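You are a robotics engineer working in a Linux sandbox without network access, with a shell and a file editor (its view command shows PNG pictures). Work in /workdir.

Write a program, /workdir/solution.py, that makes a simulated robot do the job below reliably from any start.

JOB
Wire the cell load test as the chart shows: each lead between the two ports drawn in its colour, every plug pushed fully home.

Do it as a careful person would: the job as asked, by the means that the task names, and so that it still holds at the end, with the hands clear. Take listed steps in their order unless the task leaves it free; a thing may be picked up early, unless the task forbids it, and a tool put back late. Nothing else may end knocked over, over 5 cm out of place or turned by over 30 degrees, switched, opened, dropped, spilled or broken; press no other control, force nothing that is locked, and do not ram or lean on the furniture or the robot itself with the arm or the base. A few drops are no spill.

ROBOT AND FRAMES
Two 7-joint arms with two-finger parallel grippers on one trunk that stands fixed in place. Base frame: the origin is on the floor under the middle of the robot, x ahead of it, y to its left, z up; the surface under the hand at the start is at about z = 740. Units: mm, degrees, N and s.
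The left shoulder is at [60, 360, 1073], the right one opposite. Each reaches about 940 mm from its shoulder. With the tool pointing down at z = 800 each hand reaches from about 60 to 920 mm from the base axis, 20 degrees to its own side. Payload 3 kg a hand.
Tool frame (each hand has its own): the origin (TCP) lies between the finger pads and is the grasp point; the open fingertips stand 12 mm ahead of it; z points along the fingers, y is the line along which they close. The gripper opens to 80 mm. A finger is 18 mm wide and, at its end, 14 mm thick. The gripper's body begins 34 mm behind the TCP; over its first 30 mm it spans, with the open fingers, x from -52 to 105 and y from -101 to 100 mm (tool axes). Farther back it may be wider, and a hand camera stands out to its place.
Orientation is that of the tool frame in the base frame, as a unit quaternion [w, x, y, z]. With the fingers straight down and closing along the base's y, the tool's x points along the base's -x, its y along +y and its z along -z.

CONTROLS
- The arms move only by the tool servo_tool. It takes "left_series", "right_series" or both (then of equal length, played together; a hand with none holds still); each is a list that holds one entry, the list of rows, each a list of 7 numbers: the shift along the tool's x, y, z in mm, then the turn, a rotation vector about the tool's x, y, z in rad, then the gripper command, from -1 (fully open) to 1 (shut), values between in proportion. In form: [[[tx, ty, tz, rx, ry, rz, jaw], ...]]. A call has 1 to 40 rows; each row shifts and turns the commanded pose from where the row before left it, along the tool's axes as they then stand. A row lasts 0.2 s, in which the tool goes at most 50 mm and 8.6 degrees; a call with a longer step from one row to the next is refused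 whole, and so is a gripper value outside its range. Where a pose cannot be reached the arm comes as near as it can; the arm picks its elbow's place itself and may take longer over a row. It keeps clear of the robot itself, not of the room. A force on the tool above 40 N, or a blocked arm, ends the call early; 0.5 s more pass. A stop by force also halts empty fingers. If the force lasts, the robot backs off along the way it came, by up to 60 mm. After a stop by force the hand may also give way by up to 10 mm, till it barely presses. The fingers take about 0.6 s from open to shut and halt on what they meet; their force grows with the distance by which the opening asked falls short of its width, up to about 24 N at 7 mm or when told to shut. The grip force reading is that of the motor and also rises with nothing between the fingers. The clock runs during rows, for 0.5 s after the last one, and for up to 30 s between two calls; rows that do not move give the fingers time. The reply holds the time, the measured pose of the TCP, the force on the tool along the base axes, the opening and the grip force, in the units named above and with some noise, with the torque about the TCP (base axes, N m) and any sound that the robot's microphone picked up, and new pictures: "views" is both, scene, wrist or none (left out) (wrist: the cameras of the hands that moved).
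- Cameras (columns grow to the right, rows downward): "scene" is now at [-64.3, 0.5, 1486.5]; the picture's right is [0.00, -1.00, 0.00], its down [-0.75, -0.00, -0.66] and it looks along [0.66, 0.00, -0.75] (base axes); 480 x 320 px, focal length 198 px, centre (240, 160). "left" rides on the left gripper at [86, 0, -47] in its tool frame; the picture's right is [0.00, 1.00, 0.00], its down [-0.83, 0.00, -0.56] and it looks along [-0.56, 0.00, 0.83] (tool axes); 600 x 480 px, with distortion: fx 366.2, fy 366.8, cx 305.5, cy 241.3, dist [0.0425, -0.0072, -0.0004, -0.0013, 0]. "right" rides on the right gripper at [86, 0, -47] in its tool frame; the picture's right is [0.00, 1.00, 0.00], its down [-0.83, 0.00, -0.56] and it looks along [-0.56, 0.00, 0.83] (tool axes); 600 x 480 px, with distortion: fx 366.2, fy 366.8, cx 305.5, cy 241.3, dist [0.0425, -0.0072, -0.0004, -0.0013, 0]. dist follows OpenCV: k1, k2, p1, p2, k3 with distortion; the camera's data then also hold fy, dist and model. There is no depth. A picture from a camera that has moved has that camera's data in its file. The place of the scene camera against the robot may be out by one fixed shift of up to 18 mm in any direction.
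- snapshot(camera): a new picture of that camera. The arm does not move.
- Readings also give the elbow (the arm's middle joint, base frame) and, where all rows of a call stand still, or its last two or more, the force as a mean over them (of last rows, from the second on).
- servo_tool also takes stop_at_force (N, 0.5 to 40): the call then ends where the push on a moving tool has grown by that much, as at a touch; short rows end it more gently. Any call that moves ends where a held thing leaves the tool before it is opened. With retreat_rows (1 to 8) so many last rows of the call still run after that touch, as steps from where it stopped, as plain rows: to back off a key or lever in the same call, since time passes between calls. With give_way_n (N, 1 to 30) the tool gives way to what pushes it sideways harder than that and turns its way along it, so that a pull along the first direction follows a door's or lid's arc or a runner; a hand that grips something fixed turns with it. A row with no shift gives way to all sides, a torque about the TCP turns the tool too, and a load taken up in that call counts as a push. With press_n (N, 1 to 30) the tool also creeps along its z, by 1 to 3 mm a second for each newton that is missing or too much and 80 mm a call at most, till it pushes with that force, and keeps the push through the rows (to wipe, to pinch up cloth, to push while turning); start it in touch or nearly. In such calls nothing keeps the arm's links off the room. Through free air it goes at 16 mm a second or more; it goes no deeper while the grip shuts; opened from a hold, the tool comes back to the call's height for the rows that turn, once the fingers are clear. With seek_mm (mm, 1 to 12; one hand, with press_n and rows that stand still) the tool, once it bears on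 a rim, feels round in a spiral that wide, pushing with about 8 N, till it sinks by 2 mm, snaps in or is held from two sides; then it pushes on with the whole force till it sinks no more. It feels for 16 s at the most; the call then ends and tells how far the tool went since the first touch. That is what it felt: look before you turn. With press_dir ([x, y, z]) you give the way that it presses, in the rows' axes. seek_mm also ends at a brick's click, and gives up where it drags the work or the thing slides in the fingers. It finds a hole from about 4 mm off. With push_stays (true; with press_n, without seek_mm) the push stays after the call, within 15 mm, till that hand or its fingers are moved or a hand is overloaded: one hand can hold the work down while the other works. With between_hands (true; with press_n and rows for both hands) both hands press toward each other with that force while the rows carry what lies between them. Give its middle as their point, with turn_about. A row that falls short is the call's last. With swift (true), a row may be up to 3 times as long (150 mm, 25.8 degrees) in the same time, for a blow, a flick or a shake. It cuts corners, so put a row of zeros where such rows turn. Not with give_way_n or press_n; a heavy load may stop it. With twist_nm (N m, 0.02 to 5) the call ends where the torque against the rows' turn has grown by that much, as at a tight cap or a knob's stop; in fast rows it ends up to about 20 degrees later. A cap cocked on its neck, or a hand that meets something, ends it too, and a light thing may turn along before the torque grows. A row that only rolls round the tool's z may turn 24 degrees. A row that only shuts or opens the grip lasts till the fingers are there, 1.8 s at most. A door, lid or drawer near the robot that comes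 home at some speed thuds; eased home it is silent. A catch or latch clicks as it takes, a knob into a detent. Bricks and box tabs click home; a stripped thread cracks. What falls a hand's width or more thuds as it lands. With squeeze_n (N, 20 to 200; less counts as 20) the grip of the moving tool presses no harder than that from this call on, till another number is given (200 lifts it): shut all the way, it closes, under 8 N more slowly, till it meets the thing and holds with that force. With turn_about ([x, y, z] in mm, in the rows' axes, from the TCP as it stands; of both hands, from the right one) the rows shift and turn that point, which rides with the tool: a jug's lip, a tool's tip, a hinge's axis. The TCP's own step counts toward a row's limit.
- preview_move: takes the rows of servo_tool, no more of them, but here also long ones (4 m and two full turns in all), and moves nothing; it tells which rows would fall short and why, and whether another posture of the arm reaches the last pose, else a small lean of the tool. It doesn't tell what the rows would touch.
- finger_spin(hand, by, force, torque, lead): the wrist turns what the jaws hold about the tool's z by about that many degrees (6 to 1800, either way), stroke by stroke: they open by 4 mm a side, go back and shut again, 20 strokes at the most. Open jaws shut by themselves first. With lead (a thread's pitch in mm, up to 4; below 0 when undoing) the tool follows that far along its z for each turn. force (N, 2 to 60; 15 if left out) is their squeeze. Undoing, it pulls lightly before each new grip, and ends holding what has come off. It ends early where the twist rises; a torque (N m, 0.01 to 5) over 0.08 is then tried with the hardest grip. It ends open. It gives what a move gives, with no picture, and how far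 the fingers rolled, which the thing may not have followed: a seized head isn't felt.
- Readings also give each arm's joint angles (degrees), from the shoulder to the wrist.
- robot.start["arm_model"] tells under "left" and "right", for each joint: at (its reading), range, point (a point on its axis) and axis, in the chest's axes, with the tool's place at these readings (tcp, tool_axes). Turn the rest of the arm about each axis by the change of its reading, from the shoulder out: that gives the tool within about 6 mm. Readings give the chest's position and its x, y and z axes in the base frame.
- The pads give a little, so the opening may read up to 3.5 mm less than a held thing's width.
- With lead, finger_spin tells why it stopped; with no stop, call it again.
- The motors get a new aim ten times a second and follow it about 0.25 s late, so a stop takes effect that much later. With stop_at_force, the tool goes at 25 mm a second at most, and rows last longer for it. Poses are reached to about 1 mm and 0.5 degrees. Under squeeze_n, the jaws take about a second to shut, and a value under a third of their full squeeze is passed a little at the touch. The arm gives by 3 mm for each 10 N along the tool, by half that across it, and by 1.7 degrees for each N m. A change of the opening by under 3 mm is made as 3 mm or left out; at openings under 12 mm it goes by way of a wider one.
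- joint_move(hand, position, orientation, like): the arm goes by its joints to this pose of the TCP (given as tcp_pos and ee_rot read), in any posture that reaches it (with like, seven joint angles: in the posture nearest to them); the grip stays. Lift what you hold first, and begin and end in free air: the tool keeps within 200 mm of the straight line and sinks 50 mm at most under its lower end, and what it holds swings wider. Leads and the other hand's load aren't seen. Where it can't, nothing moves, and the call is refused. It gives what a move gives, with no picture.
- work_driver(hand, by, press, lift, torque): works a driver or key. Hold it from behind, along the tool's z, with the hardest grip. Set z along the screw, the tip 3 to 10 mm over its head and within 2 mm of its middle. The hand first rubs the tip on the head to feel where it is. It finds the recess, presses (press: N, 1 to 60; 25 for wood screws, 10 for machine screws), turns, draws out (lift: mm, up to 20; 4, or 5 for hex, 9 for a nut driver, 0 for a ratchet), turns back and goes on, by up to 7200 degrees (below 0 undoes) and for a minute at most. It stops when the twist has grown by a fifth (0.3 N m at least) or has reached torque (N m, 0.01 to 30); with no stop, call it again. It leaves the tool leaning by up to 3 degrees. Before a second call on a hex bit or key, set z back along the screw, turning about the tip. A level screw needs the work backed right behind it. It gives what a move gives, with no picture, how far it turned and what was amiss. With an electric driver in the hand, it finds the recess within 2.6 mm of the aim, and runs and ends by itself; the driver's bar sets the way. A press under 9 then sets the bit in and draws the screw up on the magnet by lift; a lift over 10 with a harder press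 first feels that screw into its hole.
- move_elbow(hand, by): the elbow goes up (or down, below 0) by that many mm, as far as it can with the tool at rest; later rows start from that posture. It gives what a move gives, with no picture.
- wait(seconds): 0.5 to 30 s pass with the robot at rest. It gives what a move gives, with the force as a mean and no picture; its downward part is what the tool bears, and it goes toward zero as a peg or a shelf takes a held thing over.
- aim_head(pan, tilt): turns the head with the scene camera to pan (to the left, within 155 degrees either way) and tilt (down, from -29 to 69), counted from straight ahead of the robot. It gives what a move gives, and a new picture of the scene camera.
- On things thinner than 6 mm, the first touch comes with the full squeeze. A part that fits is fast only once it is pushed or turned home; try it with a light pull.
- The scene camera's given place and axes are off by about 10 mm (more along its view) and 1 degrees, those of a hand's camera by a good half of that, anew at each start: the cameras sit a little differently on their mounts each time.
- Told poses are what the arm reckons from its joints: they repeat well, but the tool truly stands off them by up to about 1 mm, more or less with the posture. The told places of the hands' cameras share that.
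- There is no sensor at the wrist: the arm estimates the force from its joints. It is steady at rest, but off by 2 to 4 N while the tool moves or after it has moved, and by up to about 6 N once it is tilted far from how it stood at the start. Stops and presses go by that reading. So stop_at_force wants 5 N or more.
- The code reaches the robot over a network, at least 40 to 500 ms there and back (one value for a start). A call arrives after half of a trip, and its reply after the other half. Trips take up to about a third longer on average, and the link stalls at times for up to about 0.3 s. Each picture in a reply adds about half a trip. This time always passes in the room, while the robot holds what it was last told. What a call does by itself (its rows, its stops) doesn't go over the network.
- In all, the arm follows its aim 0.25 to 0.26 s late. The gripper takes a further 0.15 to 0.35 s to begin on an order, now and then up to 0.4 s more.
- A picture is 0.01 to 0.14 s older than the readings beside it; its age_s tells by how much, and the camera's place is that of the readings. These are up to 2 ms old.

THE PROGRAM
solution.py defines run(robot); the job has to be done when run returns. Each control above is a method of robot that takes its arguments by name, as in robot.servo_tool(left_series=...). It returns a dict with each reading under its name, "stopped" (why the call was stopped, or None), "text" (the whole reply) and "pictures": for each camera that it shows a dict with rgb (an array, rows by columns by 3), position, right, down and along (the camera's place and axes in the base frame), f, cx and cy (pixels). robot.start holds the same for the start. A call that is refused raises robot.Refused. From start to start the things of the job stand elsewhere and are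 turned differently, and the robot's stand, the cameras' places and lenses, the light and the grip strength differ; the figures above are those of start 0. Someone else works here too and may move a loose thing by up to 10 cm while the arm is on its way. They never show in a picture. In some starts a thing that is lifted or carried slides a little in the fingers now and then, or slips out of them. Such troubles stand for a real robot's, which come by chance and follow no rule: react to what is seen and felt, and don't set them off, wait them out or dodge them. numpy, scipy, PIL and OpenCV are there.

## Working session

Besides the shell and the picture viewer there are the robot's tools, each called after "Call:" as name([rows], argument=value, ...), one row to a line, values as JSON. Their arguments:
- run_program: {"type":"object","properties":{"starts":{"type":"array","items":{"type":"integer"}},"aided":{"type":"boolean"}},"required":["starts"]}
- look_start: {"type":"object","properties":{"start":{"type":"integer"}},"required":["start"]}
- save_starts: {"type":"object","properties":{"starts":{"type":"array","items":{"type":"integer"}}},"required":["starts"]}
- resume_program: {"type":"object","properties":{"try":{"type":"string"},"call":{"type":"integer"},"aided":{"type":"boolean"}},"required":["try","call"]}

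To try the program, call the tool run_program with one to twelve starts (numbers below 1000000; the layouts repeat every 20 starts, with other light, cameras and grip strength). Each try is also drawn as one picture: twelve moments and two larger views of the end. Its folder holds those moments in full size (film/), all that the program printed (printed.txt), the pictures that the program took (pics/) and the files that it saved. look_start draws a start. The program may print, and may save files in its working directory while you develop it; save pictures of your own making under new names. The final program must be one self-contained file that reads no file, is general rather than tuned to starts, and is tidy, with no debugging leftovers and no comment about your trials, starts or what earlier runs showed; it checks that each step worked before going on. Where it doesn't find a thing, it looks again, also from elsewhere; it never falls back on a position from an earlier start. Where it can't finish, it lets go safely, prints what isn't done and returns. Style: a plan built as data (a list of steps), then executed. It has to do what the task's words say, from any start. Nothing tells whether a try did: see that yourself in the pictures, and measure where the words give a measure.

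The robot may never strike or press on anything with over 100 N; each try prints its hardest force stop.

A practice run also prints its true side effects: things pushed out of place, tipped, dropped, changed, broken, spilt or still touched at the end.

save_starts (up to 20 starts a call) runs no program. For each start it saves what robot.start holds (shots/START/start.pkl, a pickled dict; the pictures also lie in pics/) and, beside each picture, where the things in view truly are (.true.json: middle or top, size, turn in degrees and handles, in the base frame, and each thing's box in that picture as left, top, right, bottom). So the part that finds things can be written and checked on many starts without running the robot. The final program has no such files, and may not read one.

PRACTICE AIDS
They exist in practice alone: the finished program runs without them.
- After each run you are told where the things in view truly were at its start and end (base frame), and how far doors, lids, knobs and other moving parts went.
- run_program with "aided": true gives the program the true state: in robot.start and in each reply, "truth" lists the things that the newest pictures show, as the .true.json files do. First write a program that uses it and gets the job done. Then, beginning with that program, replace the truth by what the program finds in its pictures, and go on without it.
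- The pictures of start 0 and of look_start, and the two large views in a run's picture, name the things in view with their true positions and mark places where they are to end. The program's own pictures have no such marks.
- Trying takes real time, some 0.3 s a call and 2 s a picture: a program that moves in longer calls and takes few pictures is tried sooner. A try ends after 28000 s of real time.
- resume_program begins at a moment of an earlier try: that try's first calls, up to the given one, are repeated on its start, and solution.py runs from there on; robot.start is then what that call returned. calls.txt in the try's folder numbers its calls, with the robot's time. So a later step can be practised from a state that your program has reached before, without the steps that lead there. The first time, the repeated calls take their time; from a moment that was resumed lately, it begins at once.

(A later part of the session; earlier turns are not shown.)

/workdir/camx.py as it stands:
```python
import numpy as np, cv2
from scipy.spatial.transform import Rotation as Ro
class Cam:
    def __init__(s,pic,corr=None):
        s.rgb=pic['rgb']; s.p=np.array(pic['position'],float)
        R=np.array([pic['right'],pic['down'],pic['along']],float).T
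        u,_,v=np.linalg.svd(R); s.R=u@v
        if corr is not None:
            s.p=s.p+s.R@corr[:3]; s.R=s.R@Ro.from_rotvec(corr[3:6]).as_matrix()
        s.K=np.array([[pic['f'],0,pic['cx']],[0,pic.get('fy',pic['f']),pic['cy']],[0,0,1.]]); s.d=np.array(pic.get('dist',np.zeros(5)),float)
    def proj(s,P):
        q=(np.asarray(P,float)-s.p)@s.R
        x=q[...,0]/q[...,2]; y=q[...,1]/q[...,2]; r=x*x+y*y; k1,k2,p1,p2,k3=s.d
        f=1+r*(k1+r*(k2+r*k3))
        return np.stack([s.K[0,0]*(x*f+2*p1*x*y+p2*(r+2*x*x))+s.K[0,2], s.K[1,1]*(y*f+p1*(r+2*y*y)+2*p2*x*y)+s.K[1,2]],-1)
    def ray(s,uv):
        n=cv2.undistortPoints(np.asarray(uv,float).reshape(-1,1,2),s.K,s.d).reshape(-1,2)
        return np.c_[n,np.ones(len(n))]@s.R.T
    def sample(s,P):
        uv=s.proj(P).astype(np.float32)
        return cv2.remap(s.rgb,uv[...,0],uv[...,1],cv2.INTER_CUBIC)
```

Call:
run_program(starts=[0], aided=true)

```text
start 0: the program crashed; ended at 235 s after 95 calls; force stops 5, the hardest at 50 N; side effects: rig green lead is still touched; picture: runs/006_start0/film.png
truly, at the start (base frame, mm): yellow test lead middle [491.0, -36.0, 743.0]; yellow test plug middle [598.0, 27.0, 746.0], turned -72.0 degrees; yellow test plug middle [614.0, -23.0, 746.0], turned -72.0 degrees; blue test lead middle [412.0, -198.0, 743.0]; blue test plug middle [530.0, -154.0, 746.0], turned -84.0 degrees; blue test plug middle [532.0, -207.0, 746.0], turned -76.0 degrees; red test lead middle [526.0, 98.0, 743.0]; red test plug middle [644.0, 133.0, 746.0], turned -86.0 degrees; red test plug middle [648.0, 81.0, 746.0], turned -86.0 degrees; green test lead middle [479.0, 206.0, 743.0]; green test plug middle [585.0, 268.0, 746.0], turned -72.0 degrees; green test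 plug middle [602.0, 219.0, 746.0], turned -72.0 degrees; black test lead middle [488.0, -168.0, 743.0]; black test plug middle [596.0, -108.0, 746.0], turned -73.0 degrees; black test plug middle [611.0, -158.0, 746.0], turned -73.0 degrees; dipole lid middle [642.0, -355.0, 746.0], turned -82.0 degrees
truly, at the end (base frame, mm): yellow test lead middle [568.0, 98.0, 747.0]; yellow test plug middle [616.0, -29.0, 746.0], turned -131.0 degrees; blue test lead middle [496.0, -122.0, 743.0]; blue test plug middle [613.0, -90.0, 746.0], turned -84.0 degrees; blue test plug middle [614.0, -106.0, 746.0], turned -74.0 degrees; red test lead middle [642.0, 59.0, 760.0]; red test plug middle [717.0, 50.0, 766.0], turned -90.0 degrees; red test plug middle [717.0, -66.0, 766.0], turned -91.0 degrees; green test lead middle [578.0, 3.0, 766.0]; green test plug middle [711.0, -105.0, 767.0], turned -93.0 degrees; black test lead middle [627.0, -109.0, 761.0]; black test plug middle [718.0, 10.0, 766.0], turned -90.0 degrees; black test plug middle [718.0, -222.0, 766.0], turned -90.0 degrees; orange director element middle [537.0, -356.0, 753.0], turned -87.0 degrees; dipole lid middle [642.0, -355.0, 746.0], turned -82.0 degrees; green director element middle [537.0, -417.0, 753.0], turned -94.0 degrees
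ight t 220.3 err [0. 0. 0.] [0. 0. 0.] F [1.1, -0.9, -1.0] w 20.3 0.1 None
right t 221.4 err [ 0.4 -0.1 -0.7] [0.   0.   0.11] F [-0.2, -0.1, 0.1] w 20.3 0.1 None
[('yel', [718.0, 130.0, 766.0], 0.0, 90), ('yel', [616.0, -29.0, 746.0], -41.0, 90), ('blu', [611.0, -94.0, 746.0], -1.0, 90), ('blu', [614.0, -108.0, 746.0], 17.0, 90), ('red', [717.0, 50.0, 766.0], 0.0, 90), ('red', [717.0, -66.0, 766.0], -1.0, 90), ('gre', [574.0, 160.0, 746.0], 74.0, 90), ('gre', [714.0, -106.0, 766.0], 0.0, 90), ('bla', [718.0, 10.0, 766.0], 0.0, 90), ('bla', [718.0, -222.0, 766.0], 0.0, 90)]
right t 226.5 err [ 1.2  0.3 -0.1] [-0.11  0.23 -0.11] F [1.5, 0.3, 0.9] w 20.3 0.0 None
left t 228.9 err [-0.2  1.2  0. ] [0.58 0.45 0.2 ] F [-0.6, -0.9, -1.2] w 24.3 0.2 None
left t 230.4 err [ 0.6  0.  10.6] [-0.12 -0.11 -0.15] F [1.1, 0.7, 0.8] w 24.2 0.1 stopped in row 4 (left hand): the force on the tool passed its limit at 40 N (the readings are from after the stop); the commanded pose is now the measured one
left t 231.9 err [-0.9 -6.5 10.6] [-0.8  -0.22 -0.03] F [-1.7, -4.1, 17.5] w 2.6 24.2 None
left t 234.4 err [ -61.2 -245.8   32.8] [-0.57 -0.92 -1.49] F [14.5, -16.8, -10.2] w 1.9 24.1 stopped in row 8 (left hand): the force on the tool passed its limit at 46 N (the readings are from after the stop); the commanded pose is now the measured one
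[{'name': 'blue test plug', 'centre': [613.0, -90.0, 746.0], 'size': [12.0, 12.0, 49.0], 'yaw': -84.0, 'tilt': 90, 'foot_top_z': [740.0, 752.0]}, {'name': 'blue test plug', 'centre': [614.0, -106.0, 746.0], 'size': [12.0, 12.0, 49.0], 'yaw': -74.0, 'tilt': 90, 'foot_top_z': [740.0, 752.0]}]
Traceback (most recent call last):
  File "solution.py", line 70, in run
    b.go(h,([s[0]-38,s[1],774],rot()),step=5)
    ~~~~^^^^^^^^^^^^^^^^^^^^^^^^^^^^^^^^^^^^^
  File "solution.py", line 28, in go
    r=s.call('servo_tool',**{h+'_series':[rows]},**k)
  File "solution.py", line 25, in call
    s.last=getattr(s.r,name)(**k); s.log.append(s.last); return s.last
           ~~~~~~~~~~~~~~~~~^^^^^
Refused: the rows must be a list of 1 to 40 entries
```

```bash
cd /workdir; grep -vE "^(left|right) t .*None$|^\[\{" runs/006_start0/printed.txt | cut -c1-330 | head -40; python3 - <<'EOF'
import glob,json,cv2,numpy as np
from camx import *
fs=sorted(glob.glob('runs/006_start0/pics/*_left.json'))
T=[]
for f in fs:
    j=json.load(open(f))
    if abs(j['position'][2]-1126)<4 and abs(j['position'][0]-344)<4:
        X,Y=np.meshgrid(np.arange(780,330,-1.),np.arange(320,-280,-1.),indexing='ij'); P=np.stack([X,Y,0*X+746],-1)
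        j['rgb']=cv2.imread(f[:-4]+'png'); a=Cam(j).sample(P)
        import os
        n=int(os.path.basename(f)[:3])
        g=[g for g in [f'runs/006_start0/pics/{n+k:03d}_right.json' for k in (0,1,-1)] if os.path.exists(g)][0]
        j=json.load(open(g)); j['rgb']=cv2.imread(g[:-4]+'png'); b=Cam(j).sample(P)
        a[:,320:]=b[:,320:]; T.append(cv2.resize(a,None,fx=.75,fy=.75,interpolation=cv2.INTER_AREA))
T=T[1:9]
while len(T)<8: T.append(T[0]*0)
cv2.imwrite('view/m.png',np.vstack([np.hstack(T[:4]),np.hstack(T[4:])]))
EOF
```

```text
[('yel', [598.0, 27.0, 746.0], 18.0, 90), ('yel', [614.0, -23.0, 746.0], 18.0, 90), ('blu', [530.0, -154.0, 746.0], 6.0, 90), ('blu', [532.0, -207.0, 746.0], 14.0, 90), ('red', [644.0, 133.0, 746.0], 4.0, 90), ('red', [648.0, 81.0, 746.0], 4.0, 90), ('gre', [585.0, 268.0, 746.0], 18.0, 90), ('gre', [602.0, 219.0, 746.0], 18.0, 9
red stopped in row 5 (left hand): it sank and bears again, or is held from two sides; the commanded pose is now the measured one snap [-15.9  -0.2   8.6] 19.7
[('yel', [598.0, 27.0, 746.0], 18.0, 90), ('yel', [614.0, -23.0, 746.0], 18.0, 90), ('blu', [530.0, -154.0, 746.0], 6.0, 90), ('blu', [532.0, -207.0, 746.0], 14.0, 90), ('red', [644.0, 134.0, 746.0], 42.0, 90), ('red', [718.0, -66.0, 766.0], 0.0, 90), ('gre', [585.0, 268.0, 746.0], 18.0, 90), ('gre', [602.0, 219.0, 746.0], 18.0,
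red stopped in row 5 (left hand): it sank and bears again, or is held from two sides; the commanded pose is now the measured one snap [-15.3  -0.3   7.8] 41.5
[('yel', [598.0, 27.0, 746.0], 18.0, 90), ('yel', [614.0, -23.0, 746.0], 18.0, 90), ('blu', [530.0, -154.0, 746.0], 6.0, 90), ('blu', [532.0, -207.0, 746.0], 14.0, 90), ('red', [718.0, 50.0, 766.0], 0.0, 89), ('red', [718.0, -66.0, 766.0], 0.0, 90), ('gre', [585.0, 268.0, 746.0], 18.0, 90), ('gre', [602.0, 219.0, 746.0], 18.0, 9
black stopped in row 5 (right hand): it sank and bears again, or is held from two sides; the commanded pose is now the measured one snap [-15.9  -0.4   7.3] 70.1
[('yel', [598.0, 27.0, 746.0], 18.0, 90), ('yel', [614.0, -23.0, 746.0], 18.0, 90), ('blu', [531.0, -156.0, 746.0], 19.0, 90), ('blu', [532.0, -207.0, 746.0], 13.0, 90), ('red', [718.0, 50.0, 766.0], 0.0, 89), ('red', [718.0, -66.0, 766.0], 0.0, 90), ('gre', [585.0, 268.0, 746.0], 18.0, 90), ('gre', [602.0, 219.0, 746.0], 18.0, 
black stopped in row 5 (right hand): it sank and bears again, or is held from two sides; the commanded pose is now the measured one snap [-15.3  -0.5   7. ] 99.3
[('yel', [598.0, 27.0, 746.0], 18.0, 90), ('yel', [614.0, -23.0, 746.0], 18.0, 90), ('blu', [586.0, -101.0, 746.0], 9.0, 90), ('blu', [585.0, -115.0, 746.0], 23.0, 90), ('red', [718.0, 50.0, 766.0], 0.0, 90), ('red', [718.0, -66.0, 766.0], 0.0, 90), ('gre', [585.0, 268.0, 746.0], 18.0, 90), ('gre', [602.0, 219.0, 746.0], 18.0, 9
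left t 115.0 err [ -66.3 -105.2   44.4] [-0.69 -0.69  5.62] F [5.5, -8.3, -3.1] w 2.2 24.1 stopped in row 10 (left hand): the force on the tool passed its limit at 50 N (the readings are from after the stop); the commanded pose is now the measured one
left t 119.3 err [-39.6 -88.4  24.7] [-1.03 -0.92  2.75] F [3.3, -9.7, -2.8] w 1.9 23.9 stopped in row 14 (left hand): the force on the tool passed its limit at 41 N (the readings are from after the stop); the commanded pose is now the measured one
left t 121.2 err [-48.1 -86.5  21.1] [-1.15 -0.69  2.06] F [2.0, -12.5, -2.0] w 1.6 23.9 stopped in row 6 (left hand): the force on the tool changed by as much as was asked; the commanded pose now lies on the row's line, as far along as the tool got
yellow None None [-12.5 -94.3  30.6] 135.2
[('yel', [645.0, 75.0, 746.0], -13.0, 90), ('yel', [616.0, -28.0, 746.0], -29.0, 90), ('blu', [611.0, -94.0, 746.0], -1.0, 90), ('blu', [614.0, -108.0, 746.0], 17.0, 90), ('red', [718.0, 52.0, 769.0], -7.0, 81), ('red', [717.0, -65.0, 767.0], -4.0, 88), ('gre', [585.0, 268.0, 746.0], 18.0, 90), ('gre', [602.0, 219.0, 746.0], 18.
left t 151.4 err [-10.7  -0.1  -0.6] [0.   0.23 0.  ] F [-0.1, 0.8, -1.6] w 11.2 24.6 stopped in row 5 (left hand): the force on the tool changed by as much as was asked; the commanded pose now lies on the row's line, as far along as the tool got
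yellow stopped in row 5 (left hand): it sank and bears again, or is held from two sides; the commanded pose is now the measured one snap [-14.3  -0.3   9.3] 155.2
[('yel', [718.0, 130.0, 766.0], 0.0, 90), ('yel', [616.0, -29.0, 746.0], -40.0, 90), ('blu', [611.0, -94.0, 746.0], -1.0, 90), ('blu', [614.0, -108.0, 746.0], 17.0, 90), ('red', [717.0, 50.0, 766.0], 0.0, 90), ('red', [717.0, -66.0, 766.0], -1.0, 90), ('gre', [585.0, 268.0, 746.0], 18.0, 90), ('gre', [602.0, 219.0, 746.0], 18.0,
green None None [-68.2   3.7  26.4] 188.6
[('yel', [718.0, 130.0, 766.0], 0.0, 90), ('yel', [616.0, -29.0, 746.0], -41.0, 90), ('blu', [611.0, -94.0, 746.0], -1.0, 90), ('blu', [614.0, -108.0, 746.0], 17.0, 90), ('red', [717.0, 50.0, 766.0], 0.0, 90), ('red', [717.0, -66.0, 766.0], -1.0, 90), ('gre', [573.0, 159.0, 746.0], 77.0, 90), ('gre', [670.0, -176.0, 746.0], -31.
green stopped in row 5 (right hand): it sank and bears again, or is held from two sides; the commanded pose is now the measured one None [-19.4   0.1   8.3] 218.7
[('yel', [718.0, 130.0, 766.0], 0.0, 90), ('yel', [616.0, -29.0, 746.0], -41.0, 90), ('blu', [611.0, -94.0, 746.0], -1.0, 90), ('blu', [614.0, -108.0, 746.0], 17.0, 90), ('red', [717.0, 50.0, 766.0], 0.0, 90), ('red', [717.0, -66.0, 766.0], -1.0, 90), ('gre', [574.0, 160.0, 746.0], 74.0, 90), ('gre', [714.0, -106.0, 766.0], 0.0,
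left t 230.4 err [ 0.6  0.  10.6] [-0.12 -0.11 -0.15] F [1.1, 0.7, 0.8] w 24.2 0.1 stopped in row 4 (left hand): the force on the tool passed its limit at 40 N (the readings are from after the stop); the commanded pose is now the measured one
left t 234.4 err [ -61.2 -245.8   32.8] [-0.57 -0.92 -1.49] F [14.5, -16.8, -10.2] w 1.9 24.1 stopped in row 8 (left hand): the force on the tool passed its limit at 46 N (the readings are from after the stop); the commanded pose is now the measured one
Traceback (most recent call last):
  File "solution.py", line 70, in run
    b.go(h,([s[0]-38,s[1],774],rot()),step=5)
    ~~~~^^^^^^^^^^^^^^^^^^^^^^^^^^^^^^^^^^^^^
  File "solution.py", line 28, in go
    r=s.call('servo_tool',**{h+'_series':[rows]},**k)
  File "solution.py", line 25, in call
    s.last=getattr(s.r,name)(**k); s.log.append(s.last); return s.last
           ~~~~~~~~~~~~~~~~~^^^^^
```

View /workdir/view/m.png

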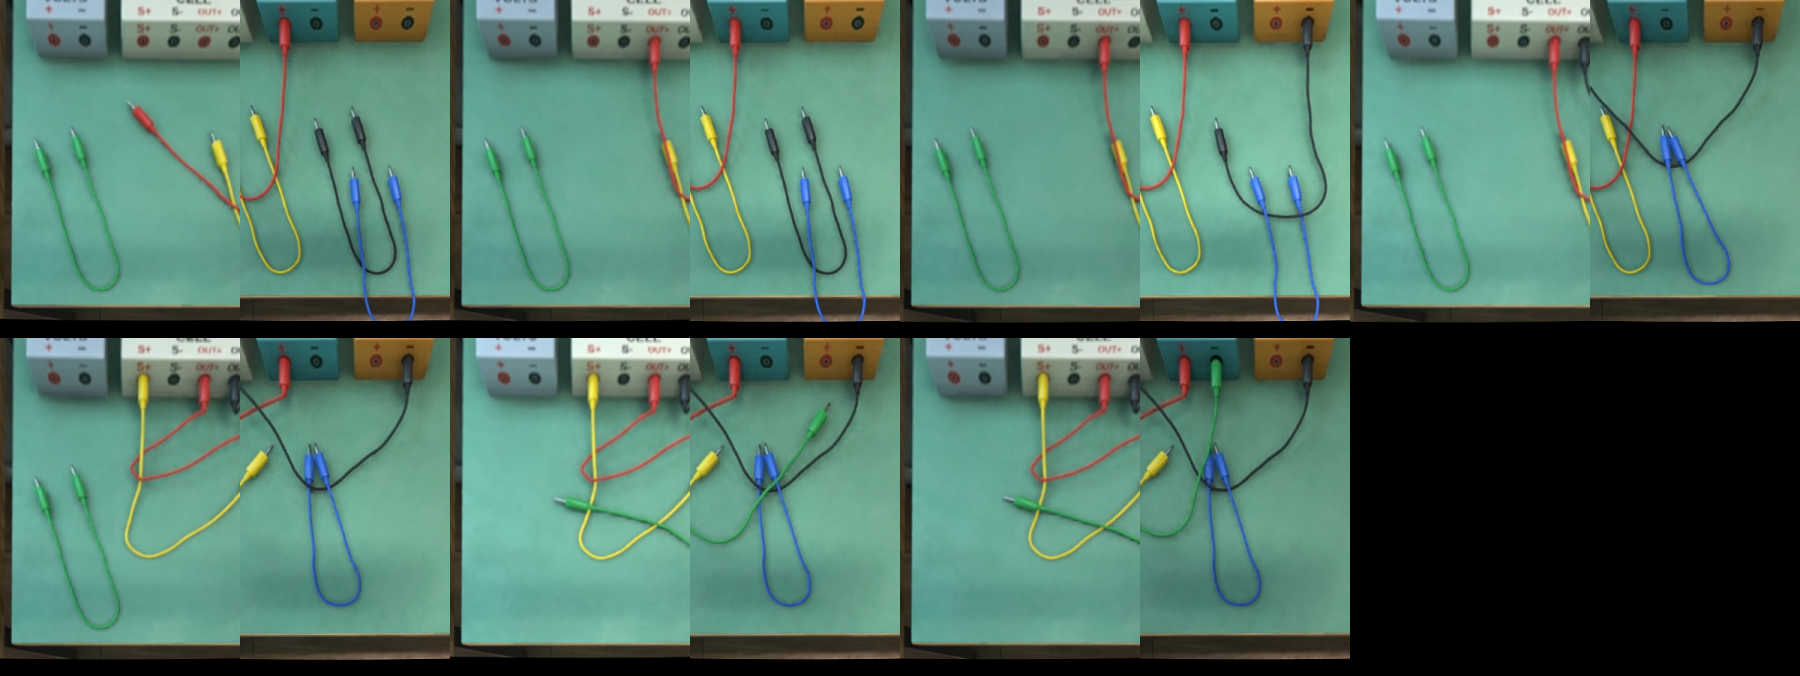

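```bash
cd /workdir; python3 - <<'EOF'
import cv2,numpy as np
a=cv2.imread('runs/003_start0/pics/013_left.png')[::-1,::-1][0:160,140:460]
b=cv2.imread('runs/004_start0/pics/004_left.png')[::-1,::-1][20:180,140:460]
c=cv2.imread('runs/004_start0/pics/008_right.png')[::-1,::-1][0:160,20:340+60][:,60:]
d=cv2.imread('runs/003_start0/pics/015_right.png')[::-1,::-1][0:160,0:400][:,40:360]
im=np.vstack([np.hstack([a,b]),np.hstack([c,d])]).astype(float)
im=255*(im/255)**.6
cv2.imwrite('view/m.png',cv2.resize(im,None,fx=2.5,fy=2.5,interpolation=cv2.INTER_CUBIC))
EOF
grep -n -B9 -A1 "^green None" runs/006_start0/printed.txt | cut -c1-250
```

```text
73-[('yel', [718.0, 130.0, 766.0], 0.0, 90), ('yel', [616.0, -29.0, 746.0], -40.0, 90), ('blu', [611.0, -94.0, 746.0], -1.0, 90), ('blu', [614.0, -108.0, 746.0], 17.0, 90), ('red', [717.0, 50.0, 766.0], 0.0, 90), ('red', [717.0, -66.0, 766.0], -1.0, 
74-right t 162.5 err [ 0.3 -0.3  0.6] [0.34 0.   0.11] F [-0.3, 0.0, -1.0] w 20.3 0.0 None
75-left t 165.3 err [0.4 0.3 1.6] [ 0.04 -0.23  0.19] F [1.2, -0.4, -1.3] w 24.2 0.1 None
76-left t 167.5 err [-0.2  0.2 -0.3] [ 0.02 -0.11 -0.39] F [-0.2, 0.0, -1.2] w 24.2 0.0 None
77-left t 168.9 err [ 0.7  0.3 -0.5] [ 0.13 -0.1   0.06] F [0.2, -0.1, -1.0] w 11.4 24.0 None
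78-left t 174.1 err [-26.6   0.7  20.1] [-0.23  0.23  0.11] F [0.0, 0.8, -1.7] w 11.4 24.1 None
79-[{'name': 'green test plug', 'centre': [662.0, -181.0, 787.0], 'size': [12.0, 12.0, 49.0], 'yaw': -90.0, 'tilt': 93, 'foot_top_z': [779.0, 794.0]}]
80-left t 175.0 err [-32.5   2.   19.5] [-0.23  0.23  0.11] F [0.3, 0.2, -0.4] w 11.4 23.6 None
81-left t 176.0 err [-48.1   2.7  18.7] [-0.23  0.11  0.11] F [0.5, 0.3, -0.6] w 11.4 23.9 None
82:green None None [-68.2   3.7  26.4] 188.6
83-left t 190.1 err [ 0.1 -0.9  0.4] [-0.11 -0.11  0.  ] F [1.0, 0.0, -1.2] w 20.3 0.1 None[ WARN:0@0.056] global loadsave.cpp:1063 imwrite_ Unsupported depth image for selected encoder is fallbacked to CV_8U.
```

View /workdir/view/m.png

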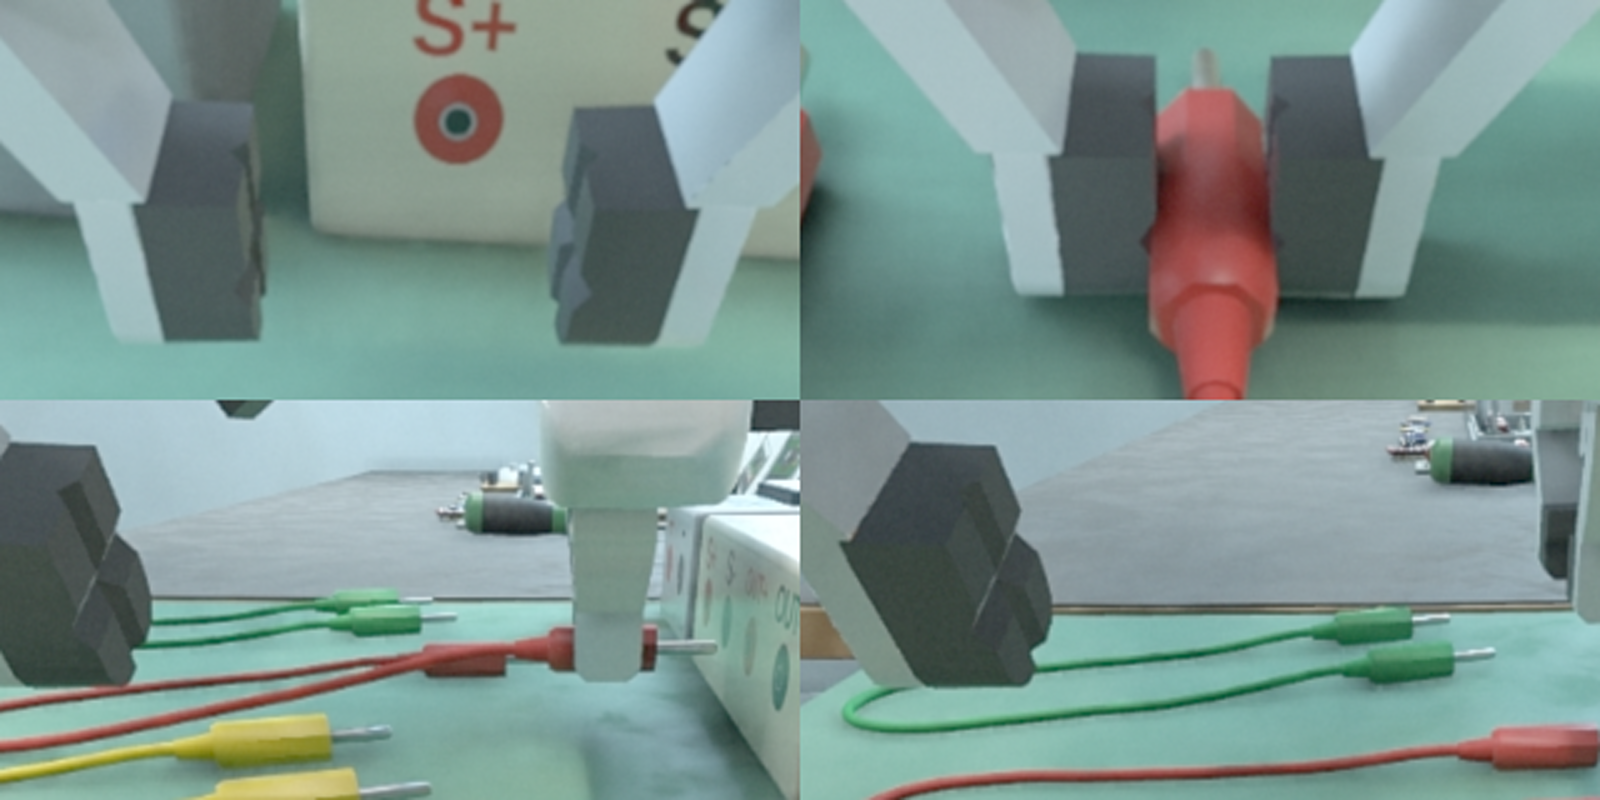

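```bash
mkdir -p /workdir/src; cd /workdir; cat > src/a_base.py <<'EOF'
"""Wire the cell load test: every lead between the two sockets that the chart draws in its colour.

Units are mm, degrees and N; places are in the robot's base frame unless said otherwise.
"""
from dataclasses import dataclass

import cv2
import numpy as np
from scipy.optimize import least_squares
from scipy.spatial.transform import Rotation

HANDS = ("left", "right")
COLOURS = ("red", "yellow", "green", "blue", "black")
UP = np.array([0.0, 0.0, 1.0])

# The bench: sockets counted from the left, red and black by turns.
TABLE_Z = 740.0
SOCKET_Z = TABLE_Z + 26.0
SOCKET_OFFSETS = np.array([0, 40, 116, 156, 196, 236, 312, 352, 428, 468]) - 234.0
SOCKET_NAMES = ("VOLTS +", "VOLTS -", "CELL S+", "CELL S-", "CELL OUT+", "CELL OUT-",
                "AMPS +", "AMPS -", "LOAD +", "LOAD -")
SOCKET_RADIUS = 7.8

# A plug, along its axis from the middle of its body; the pin points forward.
BODY_HALF = 16.0
PIN_END = 33.0
SLEEVE_END = -27.0
BODY_RADIUS = 6.0
CORD_RADIUS = 2.0
LYING_Z = TABLE_Z + BODY_RADIUS

# The robot.
SHOULDER = {"left": np.array([60.0, 360.0, 1073.0]), "right": np.array([60.0, -360.0, 1073.0])}
FINGERTIP = 12.0
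FINGERS_DOWN = np.diag([-1.0, 1.0, -1.0])


class Trouble(Exception):
    """A step could not be done."""


# ---------------------------------------------------------------- geometry

def heading(yaw):
    return np.array([np.cos(np.radians(yaw)), np.sin(np.radians(yaw)), 0.0])


def wrap(angle):
    return (angle + 180.0) % 360.0 - 180.0


def unit(vector):
    return vector / np.linalg.norm(vector, axis=-1, keepdims=True)


def at_height(point, z):
    return np.array([point[0], point[1], z])


def attitude(yaw=0.0, tilt=0.0, roll=0.0):
    """Tool axes with the fingers down and the camera facing yaw; tilt swings the fingers forward."""
    return Rotation.from_euler("ZYX", [yaw, -tilt, roll], degrees=True).as_matrix() @ FINGERS_DOWN


def stretch(hand, position, axes):
    """Distance from shoulder to wrist with the tool at this pose; the straight arm spans 719."""
    flange = np.asarray(position) - 207.0 * axes[:, 2] - SHOULDER[hand]
    along = flange @ axes[:, 2]
    across = np.linalg.norm(flange - along * axes[:, 2])
    return float(np.hypot(along, across - 88.0))


class View:
    """A picture with its camera, corrected by the measured error of the camera's mount."""

    def __init__(self, picture, mount=np.zeros(6)):
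        self.picture = picture
        self.rgb = np.ascontiguousarray(picture["rgb"])
        u, _, vt = np.linalg.svd(np.array([picture[k] for k in ("right", "down", "along")]).T)
        told = u @ vt
        self.position = np.array(picture["position"], float) + told @ mount[:3]
        self.axes = told @ Rotation.from_rotvec(mount[3:], degrees=True).as_matrix()
        self.matrix = np.array([[picture["f"], 0.0, picture["cx"]],
                                [0.0, picture.get("fy", picture["f"]), picture["cy"]],
                                [0.0, 0.0, 1.0]])
        self.distortion = np.array(picture.get("dist", np.zeros(5)), float)

    def project(self, points):
        """Pixels of points; those behind or far beside the camera land far outside the picture."""
        local = (np.asarray(points, float) - self.position) @ self.axes
        depth = np.maximum(local[..., 2], 1e-3)
        x, y = (np.clip(local[..., i] / depth, -1.6, 1.6) for i in (0, 1))
        k1, k2, p1, p2, k3 = self.distortion
        r2 = x * x + y * y
        gain = 1 + r2 * (k1 + r2 * (k2 + r2 * k3))
        bent = np.stack([x * gain + 2 * p1 * x * y + p2 * (r2 + 2 * x * x),
                         y * gain + 2 * p2 * x * y + p1 * (r2 + 2 * y * y)], -1)
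        return bent * self.matrix.diagonal()[:2] + self.matrix[:2, 2]

    def rays(self, pixels):
        flat = cv2.undistortPoints(np.asarray(pixels, float).reshape(-1, 1, 2),
                                   self.matrix, self.distortion).reshape(-1, 2)
        return unit(np.c_[flat, np.ones(len(flat))] @ self.axes.T)

    def shows(self, points, margin=1.0):
        pixels = self.project(points)
        size = np.array(self.rgb.shape[1::-1]) - 1
        return np.all((pixels >= margin) & (pixels <= size - margin), axis=-1)

    def sample(self, points, image=None):
        """The picture (or an image of its size) at the pixels of an array of points."""
        image = self.rgb.astype(np.float32) if image is None else image
        pixels = self.project(points).astype(np.float32)
        grid = pixels.reshape(-1, pixels.shape[-2], 2)
        values = cv2.remap(image, grid, None, cv2.INTER_LINEAR, borderMode=cv2.BORDER_REPLICATE)
        return values.reshape(pixels.shape[:-1] + image.shape[2:])


@dataclass
class Bench:
    """The row of sockets: its middle, and the direction in which plugs go in."""
    middle: np.ndarray
    yaw: float

    @property
    def inward(self):
        return heading(self.yaw)

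    @property
    def leftward(self):
        return heading(self.yaw + 90.0)

    @property
    def sockets(self):
        return self.middle - SOCKET_OFFSETS[:, None] * self.leftward

    def place(self, out, left, z):
        """The point that far out from the panels and that far left of the row's middle."""
        out, left, z = (np.asarray(v, float)[..., None] for v in (out, left, z))
        return at_height(self.middle, 0.0) - out * self.inward + left * self.leftward + z * UP

    def out(self, points):
        return (self.middle - np.asarray(points)) @ self.inward

    def left(self, points):
        return (np.asarray(points) - self.middle) @ self.leftward
EOF
cat > src/b_bench.py <<'EOF'


# ---------------------------------------------------------------- seeing the instruments

def log_colour(rgb):
    return np.log(np.asarray(rgb, np.float32) + 8.0)


def find_bench(view):
    """The pose of the socket row that fits a picture from above best, and how well it fits."""
    cell = 2.0
    xs, ys = np.arange(450.0, 1000.0, cell), np.arange(-750.0, 750.0, cell)
    grid = np.stack(np.meshgrid(xs, ys, [SOCKET_Z], indexing="ij"), -1)[:, :, 0]
    colour = cv2.GaussianBlur(log_colour(view.sample(grid)), (0, 0), 1.3)
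    seen = view.shows(grid, 12)

    def stands_out(value):
        return np.minimum(value - np.roll(value, 8, 1), value - np.roll(value, -8, 1)) * seen

    # Red sockets lack green, black ones lack every colour; both against the panel to each side.
    red = np.minimum(stands_out(colour[..., 0] - colour[..., 1]), stands_out(-colour[..., 1]))
    black = np.minimum(stands_out(-colour[..., 1]), stands_out(-colour[..., 0]) + 0.15)
    marks = [cv2.dilate(np.clip(m / 0.3, -0.3, 1.0), np.ones((3, 3))) for m in (red, black)]
    best = (-1.0, None)
    for yaw in np.arange(-24.0, 24.1, 1.0):
        total = np.zeros(seen.shape, np.float32)
        for index, offset in enumerate(SOCKET_OFFSETS):
            shift = np.rint(offset * heading(yaw + 90.0)[:2] / cell).astype(int)
            total += np.roll(marks[index % 2], shift, (0, 1))
        total = cv2.GaussianBlur(total, (0, 0), 0.8)
        peak = np.unravel_index(total.argmax(), total.shape)
        if total[peak] > best[0]:
            best = (float(total[peak]), Bench(grid[peak].copy(), float(yaw)))
    return best[1], best[0]


def find_socket(view, bench, guess, reach):
    """The middle of the socket disc within reach of a guess on the panels' plane, or None."""
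    angles = np.linspace(0, 2 * np.pi, 40, endpoint=False)
    spokes = np.cos(angles)[:, None] * bench.leftward + np.sin(angles)[:, None] * UP
    image = cv2.GaussianBlur(log_colour(view.rgb), (0, 0), 0.7)
    steps = np.arange(-reach, reach + 0.1, 1.0)
    tries = (guess + steps[:, None, None] * bench.leftward + steps[None, :, None] * UP).reshape(-1, 1, 3)
    inner, outer = (view.sample(tries + r * spokes, image) for r in (6.0, 9.6))
    contrast = np.linalg.norm(inner - outer, axis=-1)
    centre = tries[np.percentile(contrast, 20, axis=1).argmax(), 0]

    radii = np.arange(5.2, 10.5, 0.2)
    design = np.c_[np.cos(angles), np.sin(angles), np.ones(len(angles))]
    smooth = cv2.GaussianBlur(view.rgb.astype(np.float32), (0, 0), 0.7)
    for _ in range(3):
        points = centre + spokes[:, None] * radii[:, None]
        if not view.shows(points).all():
            return None
        edge = np.linalg.norm(np.gradient(view.sample(points, smooth), axis=1), axis=2)
        edge = np.maximum(edge - 0.6 * edge.max(1, keepdims=True), 1e-6)
        rim = edge @ radii / edge.sum(1)
        weight = np.ones(len(angles))
        for _ in range(6):
            fit = np.linalg.lstsq(design * weight[:, None], rim * weight, rcond=None)[0]
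            error = rim - design @ fit
            weight = 1 / np.sqrt(1 + (error / 0.2) ** 2)
        centre = centre + fit[0] * bench.leftward + fit[1] * UP
    round_enough = np.mean(np.abs(error) < 0.35) > 0.8 and abs(fit[2] - SOCKET_RADIUS) < 0.9
    return centre if round_enough else None


def sight_sockets(view, bench, reach):
    """Pixels of the free sockets that the view shows well, by their number."""
    found = {}
    for index, socket in enumerate(bench.sockets):
        ray = socket - view.position
        if view.shows(socket, 10) and np.linalg.norm(ray) < 330 and unit(ray) @ bench.inward > 0.45:
            centre = find_socket(view, bench, socket, reach)
            if centre is not None:
                found[index] = view.project(centre)
    return found


def fit_mount(pictures, bench):
    """A hand camera's mount error and the row's pose as that hand sees it, and the misfit in px."""
    mount = np.zeros(6)
    for reach in (14, 4):
        sightings = [sight_sockets(View(picture, mount), bench, reach) for picture in pictures]
        if sum(len(found) >= 2 for found in sightings) < 5:
            raise Trouble("too few sockets seen to calibrate the camera")

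        def misfit(x):
            sockets = Bench(x[6:9], x[9]).sockets
            errors = [(View(picture, x[:6]).project(sockets[list(found)]) - list(found.values())).ravel()
                      for picture, found in zip(pictures, sightings) if found]
            return np.concatenate(errors + [x[:3] / 12.0, x[3:6] / 1.5])

        fit = least_squares(misfit, np.r_[mount, bench.middle, bench.yaw], loss="soft_l1", f_scale=0.7)
        mount, bench = fit.x[:6], Bench(fit.x[6:9], float(fit.x[9]))
    return mount, bench, float(np.median(np.abs(fit.fun[:-6])))
EOF
cat > t5.py <<'EOF'
import pickle,time,json
exec(open('src/a_base.py').read()+open('src/b_bench.py').read())
np.set_printoptions(precision=1,suppress=True,linewidth=200)
for s in range(10):
    L=pickle.load(open(f'runs/005_start{s}/log.pkl','rb')); o=[]
    for i in (0,1):
      for h in HANDS:
        b,sc=find_bench(View(L[i]['pictures'][h])); o.append(f'{b.middle[:2]} {b.yaw:.0f} {sc:.1f} |')
    print(s,*o)
for s in range(10,20):
    d=pickle.load(open(f'shots/{s}/start.pkl','rb')); o=[]
    for h in HANDS+('scene',):
        b,sc=find_bench(View(d['pictures'][h])); o.append(f'{b.middle[:2]} {b.yaw:.0f} {sc:.1f} |')
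    print(s,*o)
L=pickle.load(open('runs/003_start0/log.pkl','rb'))
t=time.time();print(fit_mount([L[i]['pictures']['left'] for i in [1,2,4,5,6,7,8,9,10]],Bench(np.array([716,5,766.]),1)),time.time()-t)
EOF
python3 t5.py
```

```text
0 [712.  16.] 0 8.4 | [730.  16.] 0 7.9 | [716.  14.] 0 7.9 | [736.  16.] 0 6.0 |
1 [768. -86.] 1 8.0 | [768. -88.] 0 10.0 | [774. -90.] 1 7.0 | [770. -86.] 0 8.0 |
2 [784.  12.] 0 9.9 | [766.  16.] 0 7.8 | [776.  10.] 1 9.0 | [778.  16.] 0 7.0 |
3 [734. -38.] 0 8.0 | [732. -42.] 1 8.0 | [734. -34.] -1 7.9 | [736. -38.] 1 7.0 |
4 [678. -90.] 0 7.0 | [676. -88.] 0 8.8 | [680. -92.] 0 6.0 | [668. -90.] 1 7.0 |
5 [682. -42.] 0 8.0 | [672. -38.] 1 7.8 | [676. -38.] -2 6.0 | [672. -42.] 2 5.8 |
6 [ 682. -134.] 1 6.0 | [ 676. -134.] 0 9.8 | [ 680. -136.] 0 5.0 | [ 672. -140.] 2 8.0 |
7 [678. -40.] 0 8.0 | [674. -42.] 1 7.8 | [676. -38.] -1 6.0 | [674. -42.] 1 6.0 |
8 [772.  14.] -1 10.0 | [780.  16.] 0 8.0 | [766.  14.] -1 8.0 | [784.  16.] 1 7.0 |
9 [674.  66.] 0 9.7 | [674.  68.] 0 5.9 | [670.  66.] 0 8.0 | [680. -52.] -1 4.2 |
10 [ 990. -110.] 2 6.3 | [674. -38.] 0 5.8 | [686. -32.] -1 8.1 |
11 [ 780. -130.] 0 6.5 | [ 776. -154.] 1 7.7 | [ 782. -150.] 0 8.9 |
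12 [ 726. -136.] 0 7.0 | [ 726. -142.] 2 9.0 | [ 746. -142.] 0 10.0 |
13 [678. -34.] 0 8.0 | [676. -38.] 0 6.8 | [648. -52.] 0 10.0 |
14 [678. 156.] -1 5.0 | [670. -48.] 0 7.8 | [678. -20.] 0 8.6 |
15 [718.  10.] 0 8.0 | [730.   6.] 1 7.8 | [710.  22.] 2 9.4 |
16 [682.  12.] 0 7.0 | [678.  14.] 0 6.8 | [698.  26.] 1 9.8 |
17 [774. -88.] 0 7.0 | [778. -90.] 1 7.9 | [792. -88.] -2 9.7 |
18 [678. -88.] 0 7.0 | [676. -94.] 2 6.7 | [688. -78.] 0 7.5 |
19 [772. -38.] 0 7.9 | [776. -42.] 1 7.9 | [832. -36.] 0 9.9 |
(array([ 3.5,  4.2, -2.8, -0.6, -0.5, -0.4]), Bench(middle=array([725.2,  12.1, 763.4]), yaw=0.025792504963904197), 0.1257157415969914) 0.5307364463806152
```

```bash
cd /workdir; cat > src/e_rig.py <<'EOF'


# ---------------------------------------------------------------- moving the robot

class Rig:
    """The robot, driven by poses in the base frame."""

    def __init__(self, robot):
        self.robot = robot
        self.reply = robot.start
        self.jaw = {hand: -1.0 for hand in HANDS}
        self.mount = {hand: np.zeros(6) for hand in HANDS}

    def call(self, control, **arguments):
        self.reply = getattr(self.robot, control)(**arguments)
        return self.reply

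    def pose(self, hand):
        w, x, y, z = self.reply[f"{hand}_ee_rot"]
        return np.array(self.reply[f"{hand}_tcp_pos"], float), Rotation.from_quat([x, y, z, w]).as_matrix()

    def opening(self, hand):
        return self.reply[f"{hand}_grip_width"]

    def miss(self, hand, position):
        return float(np.linalg.norm(self.pose(hand)[0] - position))

    def set_opening(self, hand, width):
        """The opening that the next rows ask for; 0 is a full squeeze."""
        self.jaw[hand] = float(np.clip(1.0 - width / 40.0, -1.0, 1.0))

    def still(self, hand, count):
        return [[0.0] * 6 + [self.jaw[hand]]] * count

    def rows(self, hand, poses, step):
        position, axes = self.pose(hand)
        rows = []
        for goal, goal_axes in poses:
            turn = Rotation.from_matrix(axes.T @ goal_axes).as_rotvec()
            count = int(np.ceil(max(1.0, np.linalg.norm(goal - position) / step,
                                    np.degrees(np.linalg.norm(turn)) / min(8.0, 2.0 + step / 4))))
            for _ in range(count):
                shift = axes.T @ (goal - position) / count
                rows.append([*map(float, shift), *map(float, turn / count), self.jaw[hand]])
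                axes = axes @ Rotation.from_rotvec(turn / count).as_matrix()
            position = goal
        return rows

    def play(self, series, **options):
        """Plays rows for one or both hands; False if the robot stopped on the way."""
        length = max(len(rows) for rows in series.values())
        padded = {hand: rows + self.still(hand, length - len(rows)) for hand, rows in series.items()}
        for first in range(0, length, 40):
            part = {f"{hand}_series": [rows[first:first + 40]] for hand, rows in padded.items()}
            if self.call("servo_tool", **part, **options)["stopped"]:
                return False
        return True

    def move(self, hand, *poses, step=45.0, rest=0, **options):
        return self.play({hand: self.rows(hand, poses, step) + self.still(hand, rest)}, **options)

    def move_both(self, paths, rest=0):
        series = {hand: self.rows(hand, path, 45.0) for hand, path in paths.items()}
        return self.play({hand: rows + self.still(hand, rest) for hand, rows in series.items()})

    def grip(self, hand, width):
        self.set_opening(hand, width)
        self.play({hand: self.still(hand, 4)})
        return self.opening(hand)

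    def look(self, hand):
        reply = self.robot.snapshot(camera=hand)
        return View(reply["pictures"][hand], self.mount[hand])


def camera_pose(target, distance, yaw, tilt):
    """The tool pose that puts a point in the middle of the hand's picture at this distance."""
    axes = attitude(yaw, tilt)
    camera = np.array([86.0, 0.0, -47.0])
    along = np.array([-0.56, 0.0, 0.83])
    return target - axes @ (camera + distance * along), axes
EOF
cat > dev_tail.py <<'EOF'

import pickle, os
np.set_printoptions(precision=1,suppress=True,linewidth=200)
class Spy:
    """records every reply"""
    def __init__(s,robot): s._r=robot; s.log=[]; s.start=robot.start; s.Refused=robot.Refused; s.tag=''; s.truth=robot.start.get('truth')
    def __getattr__(s,n):
        f=getattr(s._r,n)
        def g(**k):
            r=f(**k); e={a:b for a,b in r.items() if a!='text'}; e['tag']=s.tag; e['ctl']=n; s.log.append(e)
            if r.get('truth'): s.truth=r['truth']
            return r
        return g
    def save(s):
        for e in s.log:
            if 'pictures' in e: e['pictures']={h:{**p,'rgb':cv2.imencode('.png',p['rgb'])[1]} for h,p in e['pictures'].items()}
        pickle.dump(s.log,open('log.pkl','wb'))
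EOF
cat > dl.py <<'EOF'
import pickle,cv2,glob,numpy as np
exec(''.join(open(f).read() for f in sorted(glob.glob('/workdir/src/*.py'))))
np.set_printoptions(precision=1,suppress=True,linewidth=200)
def load(run):
    L=pickle.load(open(f'/workdir/runs/{run}/log.pkl','rb'))
    for e in L:
        for p in e.get('pictures',{}).values():
            if p['rgb'].ndim<3: p['rgb']=cv2.imdecode(p['rgb'],1)
    return L
def sheet(T,cols,name='view/m.png',scale=1):
    T=[np.clip(t,0,255).astype(np.uint8) for t in T]
    h=max(t.shape[0] for t in T); w=max(t.shape[1] for t in T)
    T=[np.pad(t,((0,h-t.shape[0]+2),(0,w-t.shape[1]+2),(0,0))) for t in T]
    while len(T)%cols: T.append(T[0]*0)
    im=np.vstack([np.hstack(T[i:i+cols]) for i in range(0,len(T),cols)])
    if scale!=1: im=cv2.resize(im,None,fx=scale,fy=scale,interpolation=cv2.INTER_AREA if scale<1 else cv2.INTER_CUBIC)
    cv2.imwrite('/workdir/'+name,im[...,::-1]); print(im.shape)
EOF
cat > x1.py <<'EOF'
def run(robot):
    robot=Spy(robot); rig=Rig(robot)
    rig.move_both({'left':[(np.array([500,130,1060.]),attitude())],'right':[(np.array([500,-200,1060.]),attitude())]},rest=1)
    bench,sc=max((find_bench(rig.look(h)) for h in HANDS),key=lambda t:t[1])
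    park={h:(bench.place(330,s*330,1050),attitude()) for h,s in (('left',1),('right',-1))}
    B={}
    for h,s in (('left',1),('right',-1)):
        o='right' if h=='left' else 'left'
        rig.move(o,park[o]); pics=[]; robot.tag='cal'
        for left,dist,yaw,tilt in [(170,230,0,30),(120,190,-35,12),(60,170,0,0),(120,190,35,12),(40,220,0,30),(170,160,0,5),(100,190,-20,30),(100,190,20,0)]:
            p=camera_pose(bench.place(0,s*left,SOCKET_Z),dist,bench.yaw+yaw,tilt)
            rig.move(h,p,rest=1); pics.append(rig.look(h).picture)
            if rig.miss(h,p[0])>3: print('miss',h,left,rig.miss(h,p[0]))
        rig.mount[h],B[h],e=fit_mount(pics,bench); print(h,rig.mount[h].round(2).tolist(),B[h],round(e,2))
        if h=='left':
            robot.tag='chart'
            rig.move(h,camera_pose(bench.place(-190,0,900),400,bench.yaw,35),rest=1); rig.look(h)
            rig.move(h,park[h])
    bench=B['left']
    robot.tag='survey'
    rig.move_both({h:[camera_pose(bench.place(140,s*150,TABLE_Z),350,bench.yaw,-20)] for h,s in (('left',1),('right',-1))},rest=1)
    T={}
    for h in HANDS:
        rig.look(h)
        for t in robot.truth:
            if 'test plug' in t['name']: T[tuple(t['centre'])]=t
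    rig.move_both({h:[park[h]] for h in HANDS})
    cur=None
    for t in sorted(T.values(),key=lambda t:-t['centre'][1]):
        yaw=wrap(t['yaw']+90); g=np.array(t['centre'])-8.5*heading(yaw)
        h='left' if g[1]>0 else 'right'
        if cur and cur!=h: rig.move(cur,park[cur])
        cur=h; rig.set_opening(h,50); robot.tag=('close',t)
        rig.move(h,camera_pose(g,140,yaw,0),rest=1); rig.look(h)
    robot.log.append(dict(tag='meta',mount=rig.mount,bench={h:(b.middle,b.yaw) for h,b in B.items()}))
    robot.save()
EOF
cat src/*.py dev_tail.py x1.py > solution.py
```

```text
(no output)
```

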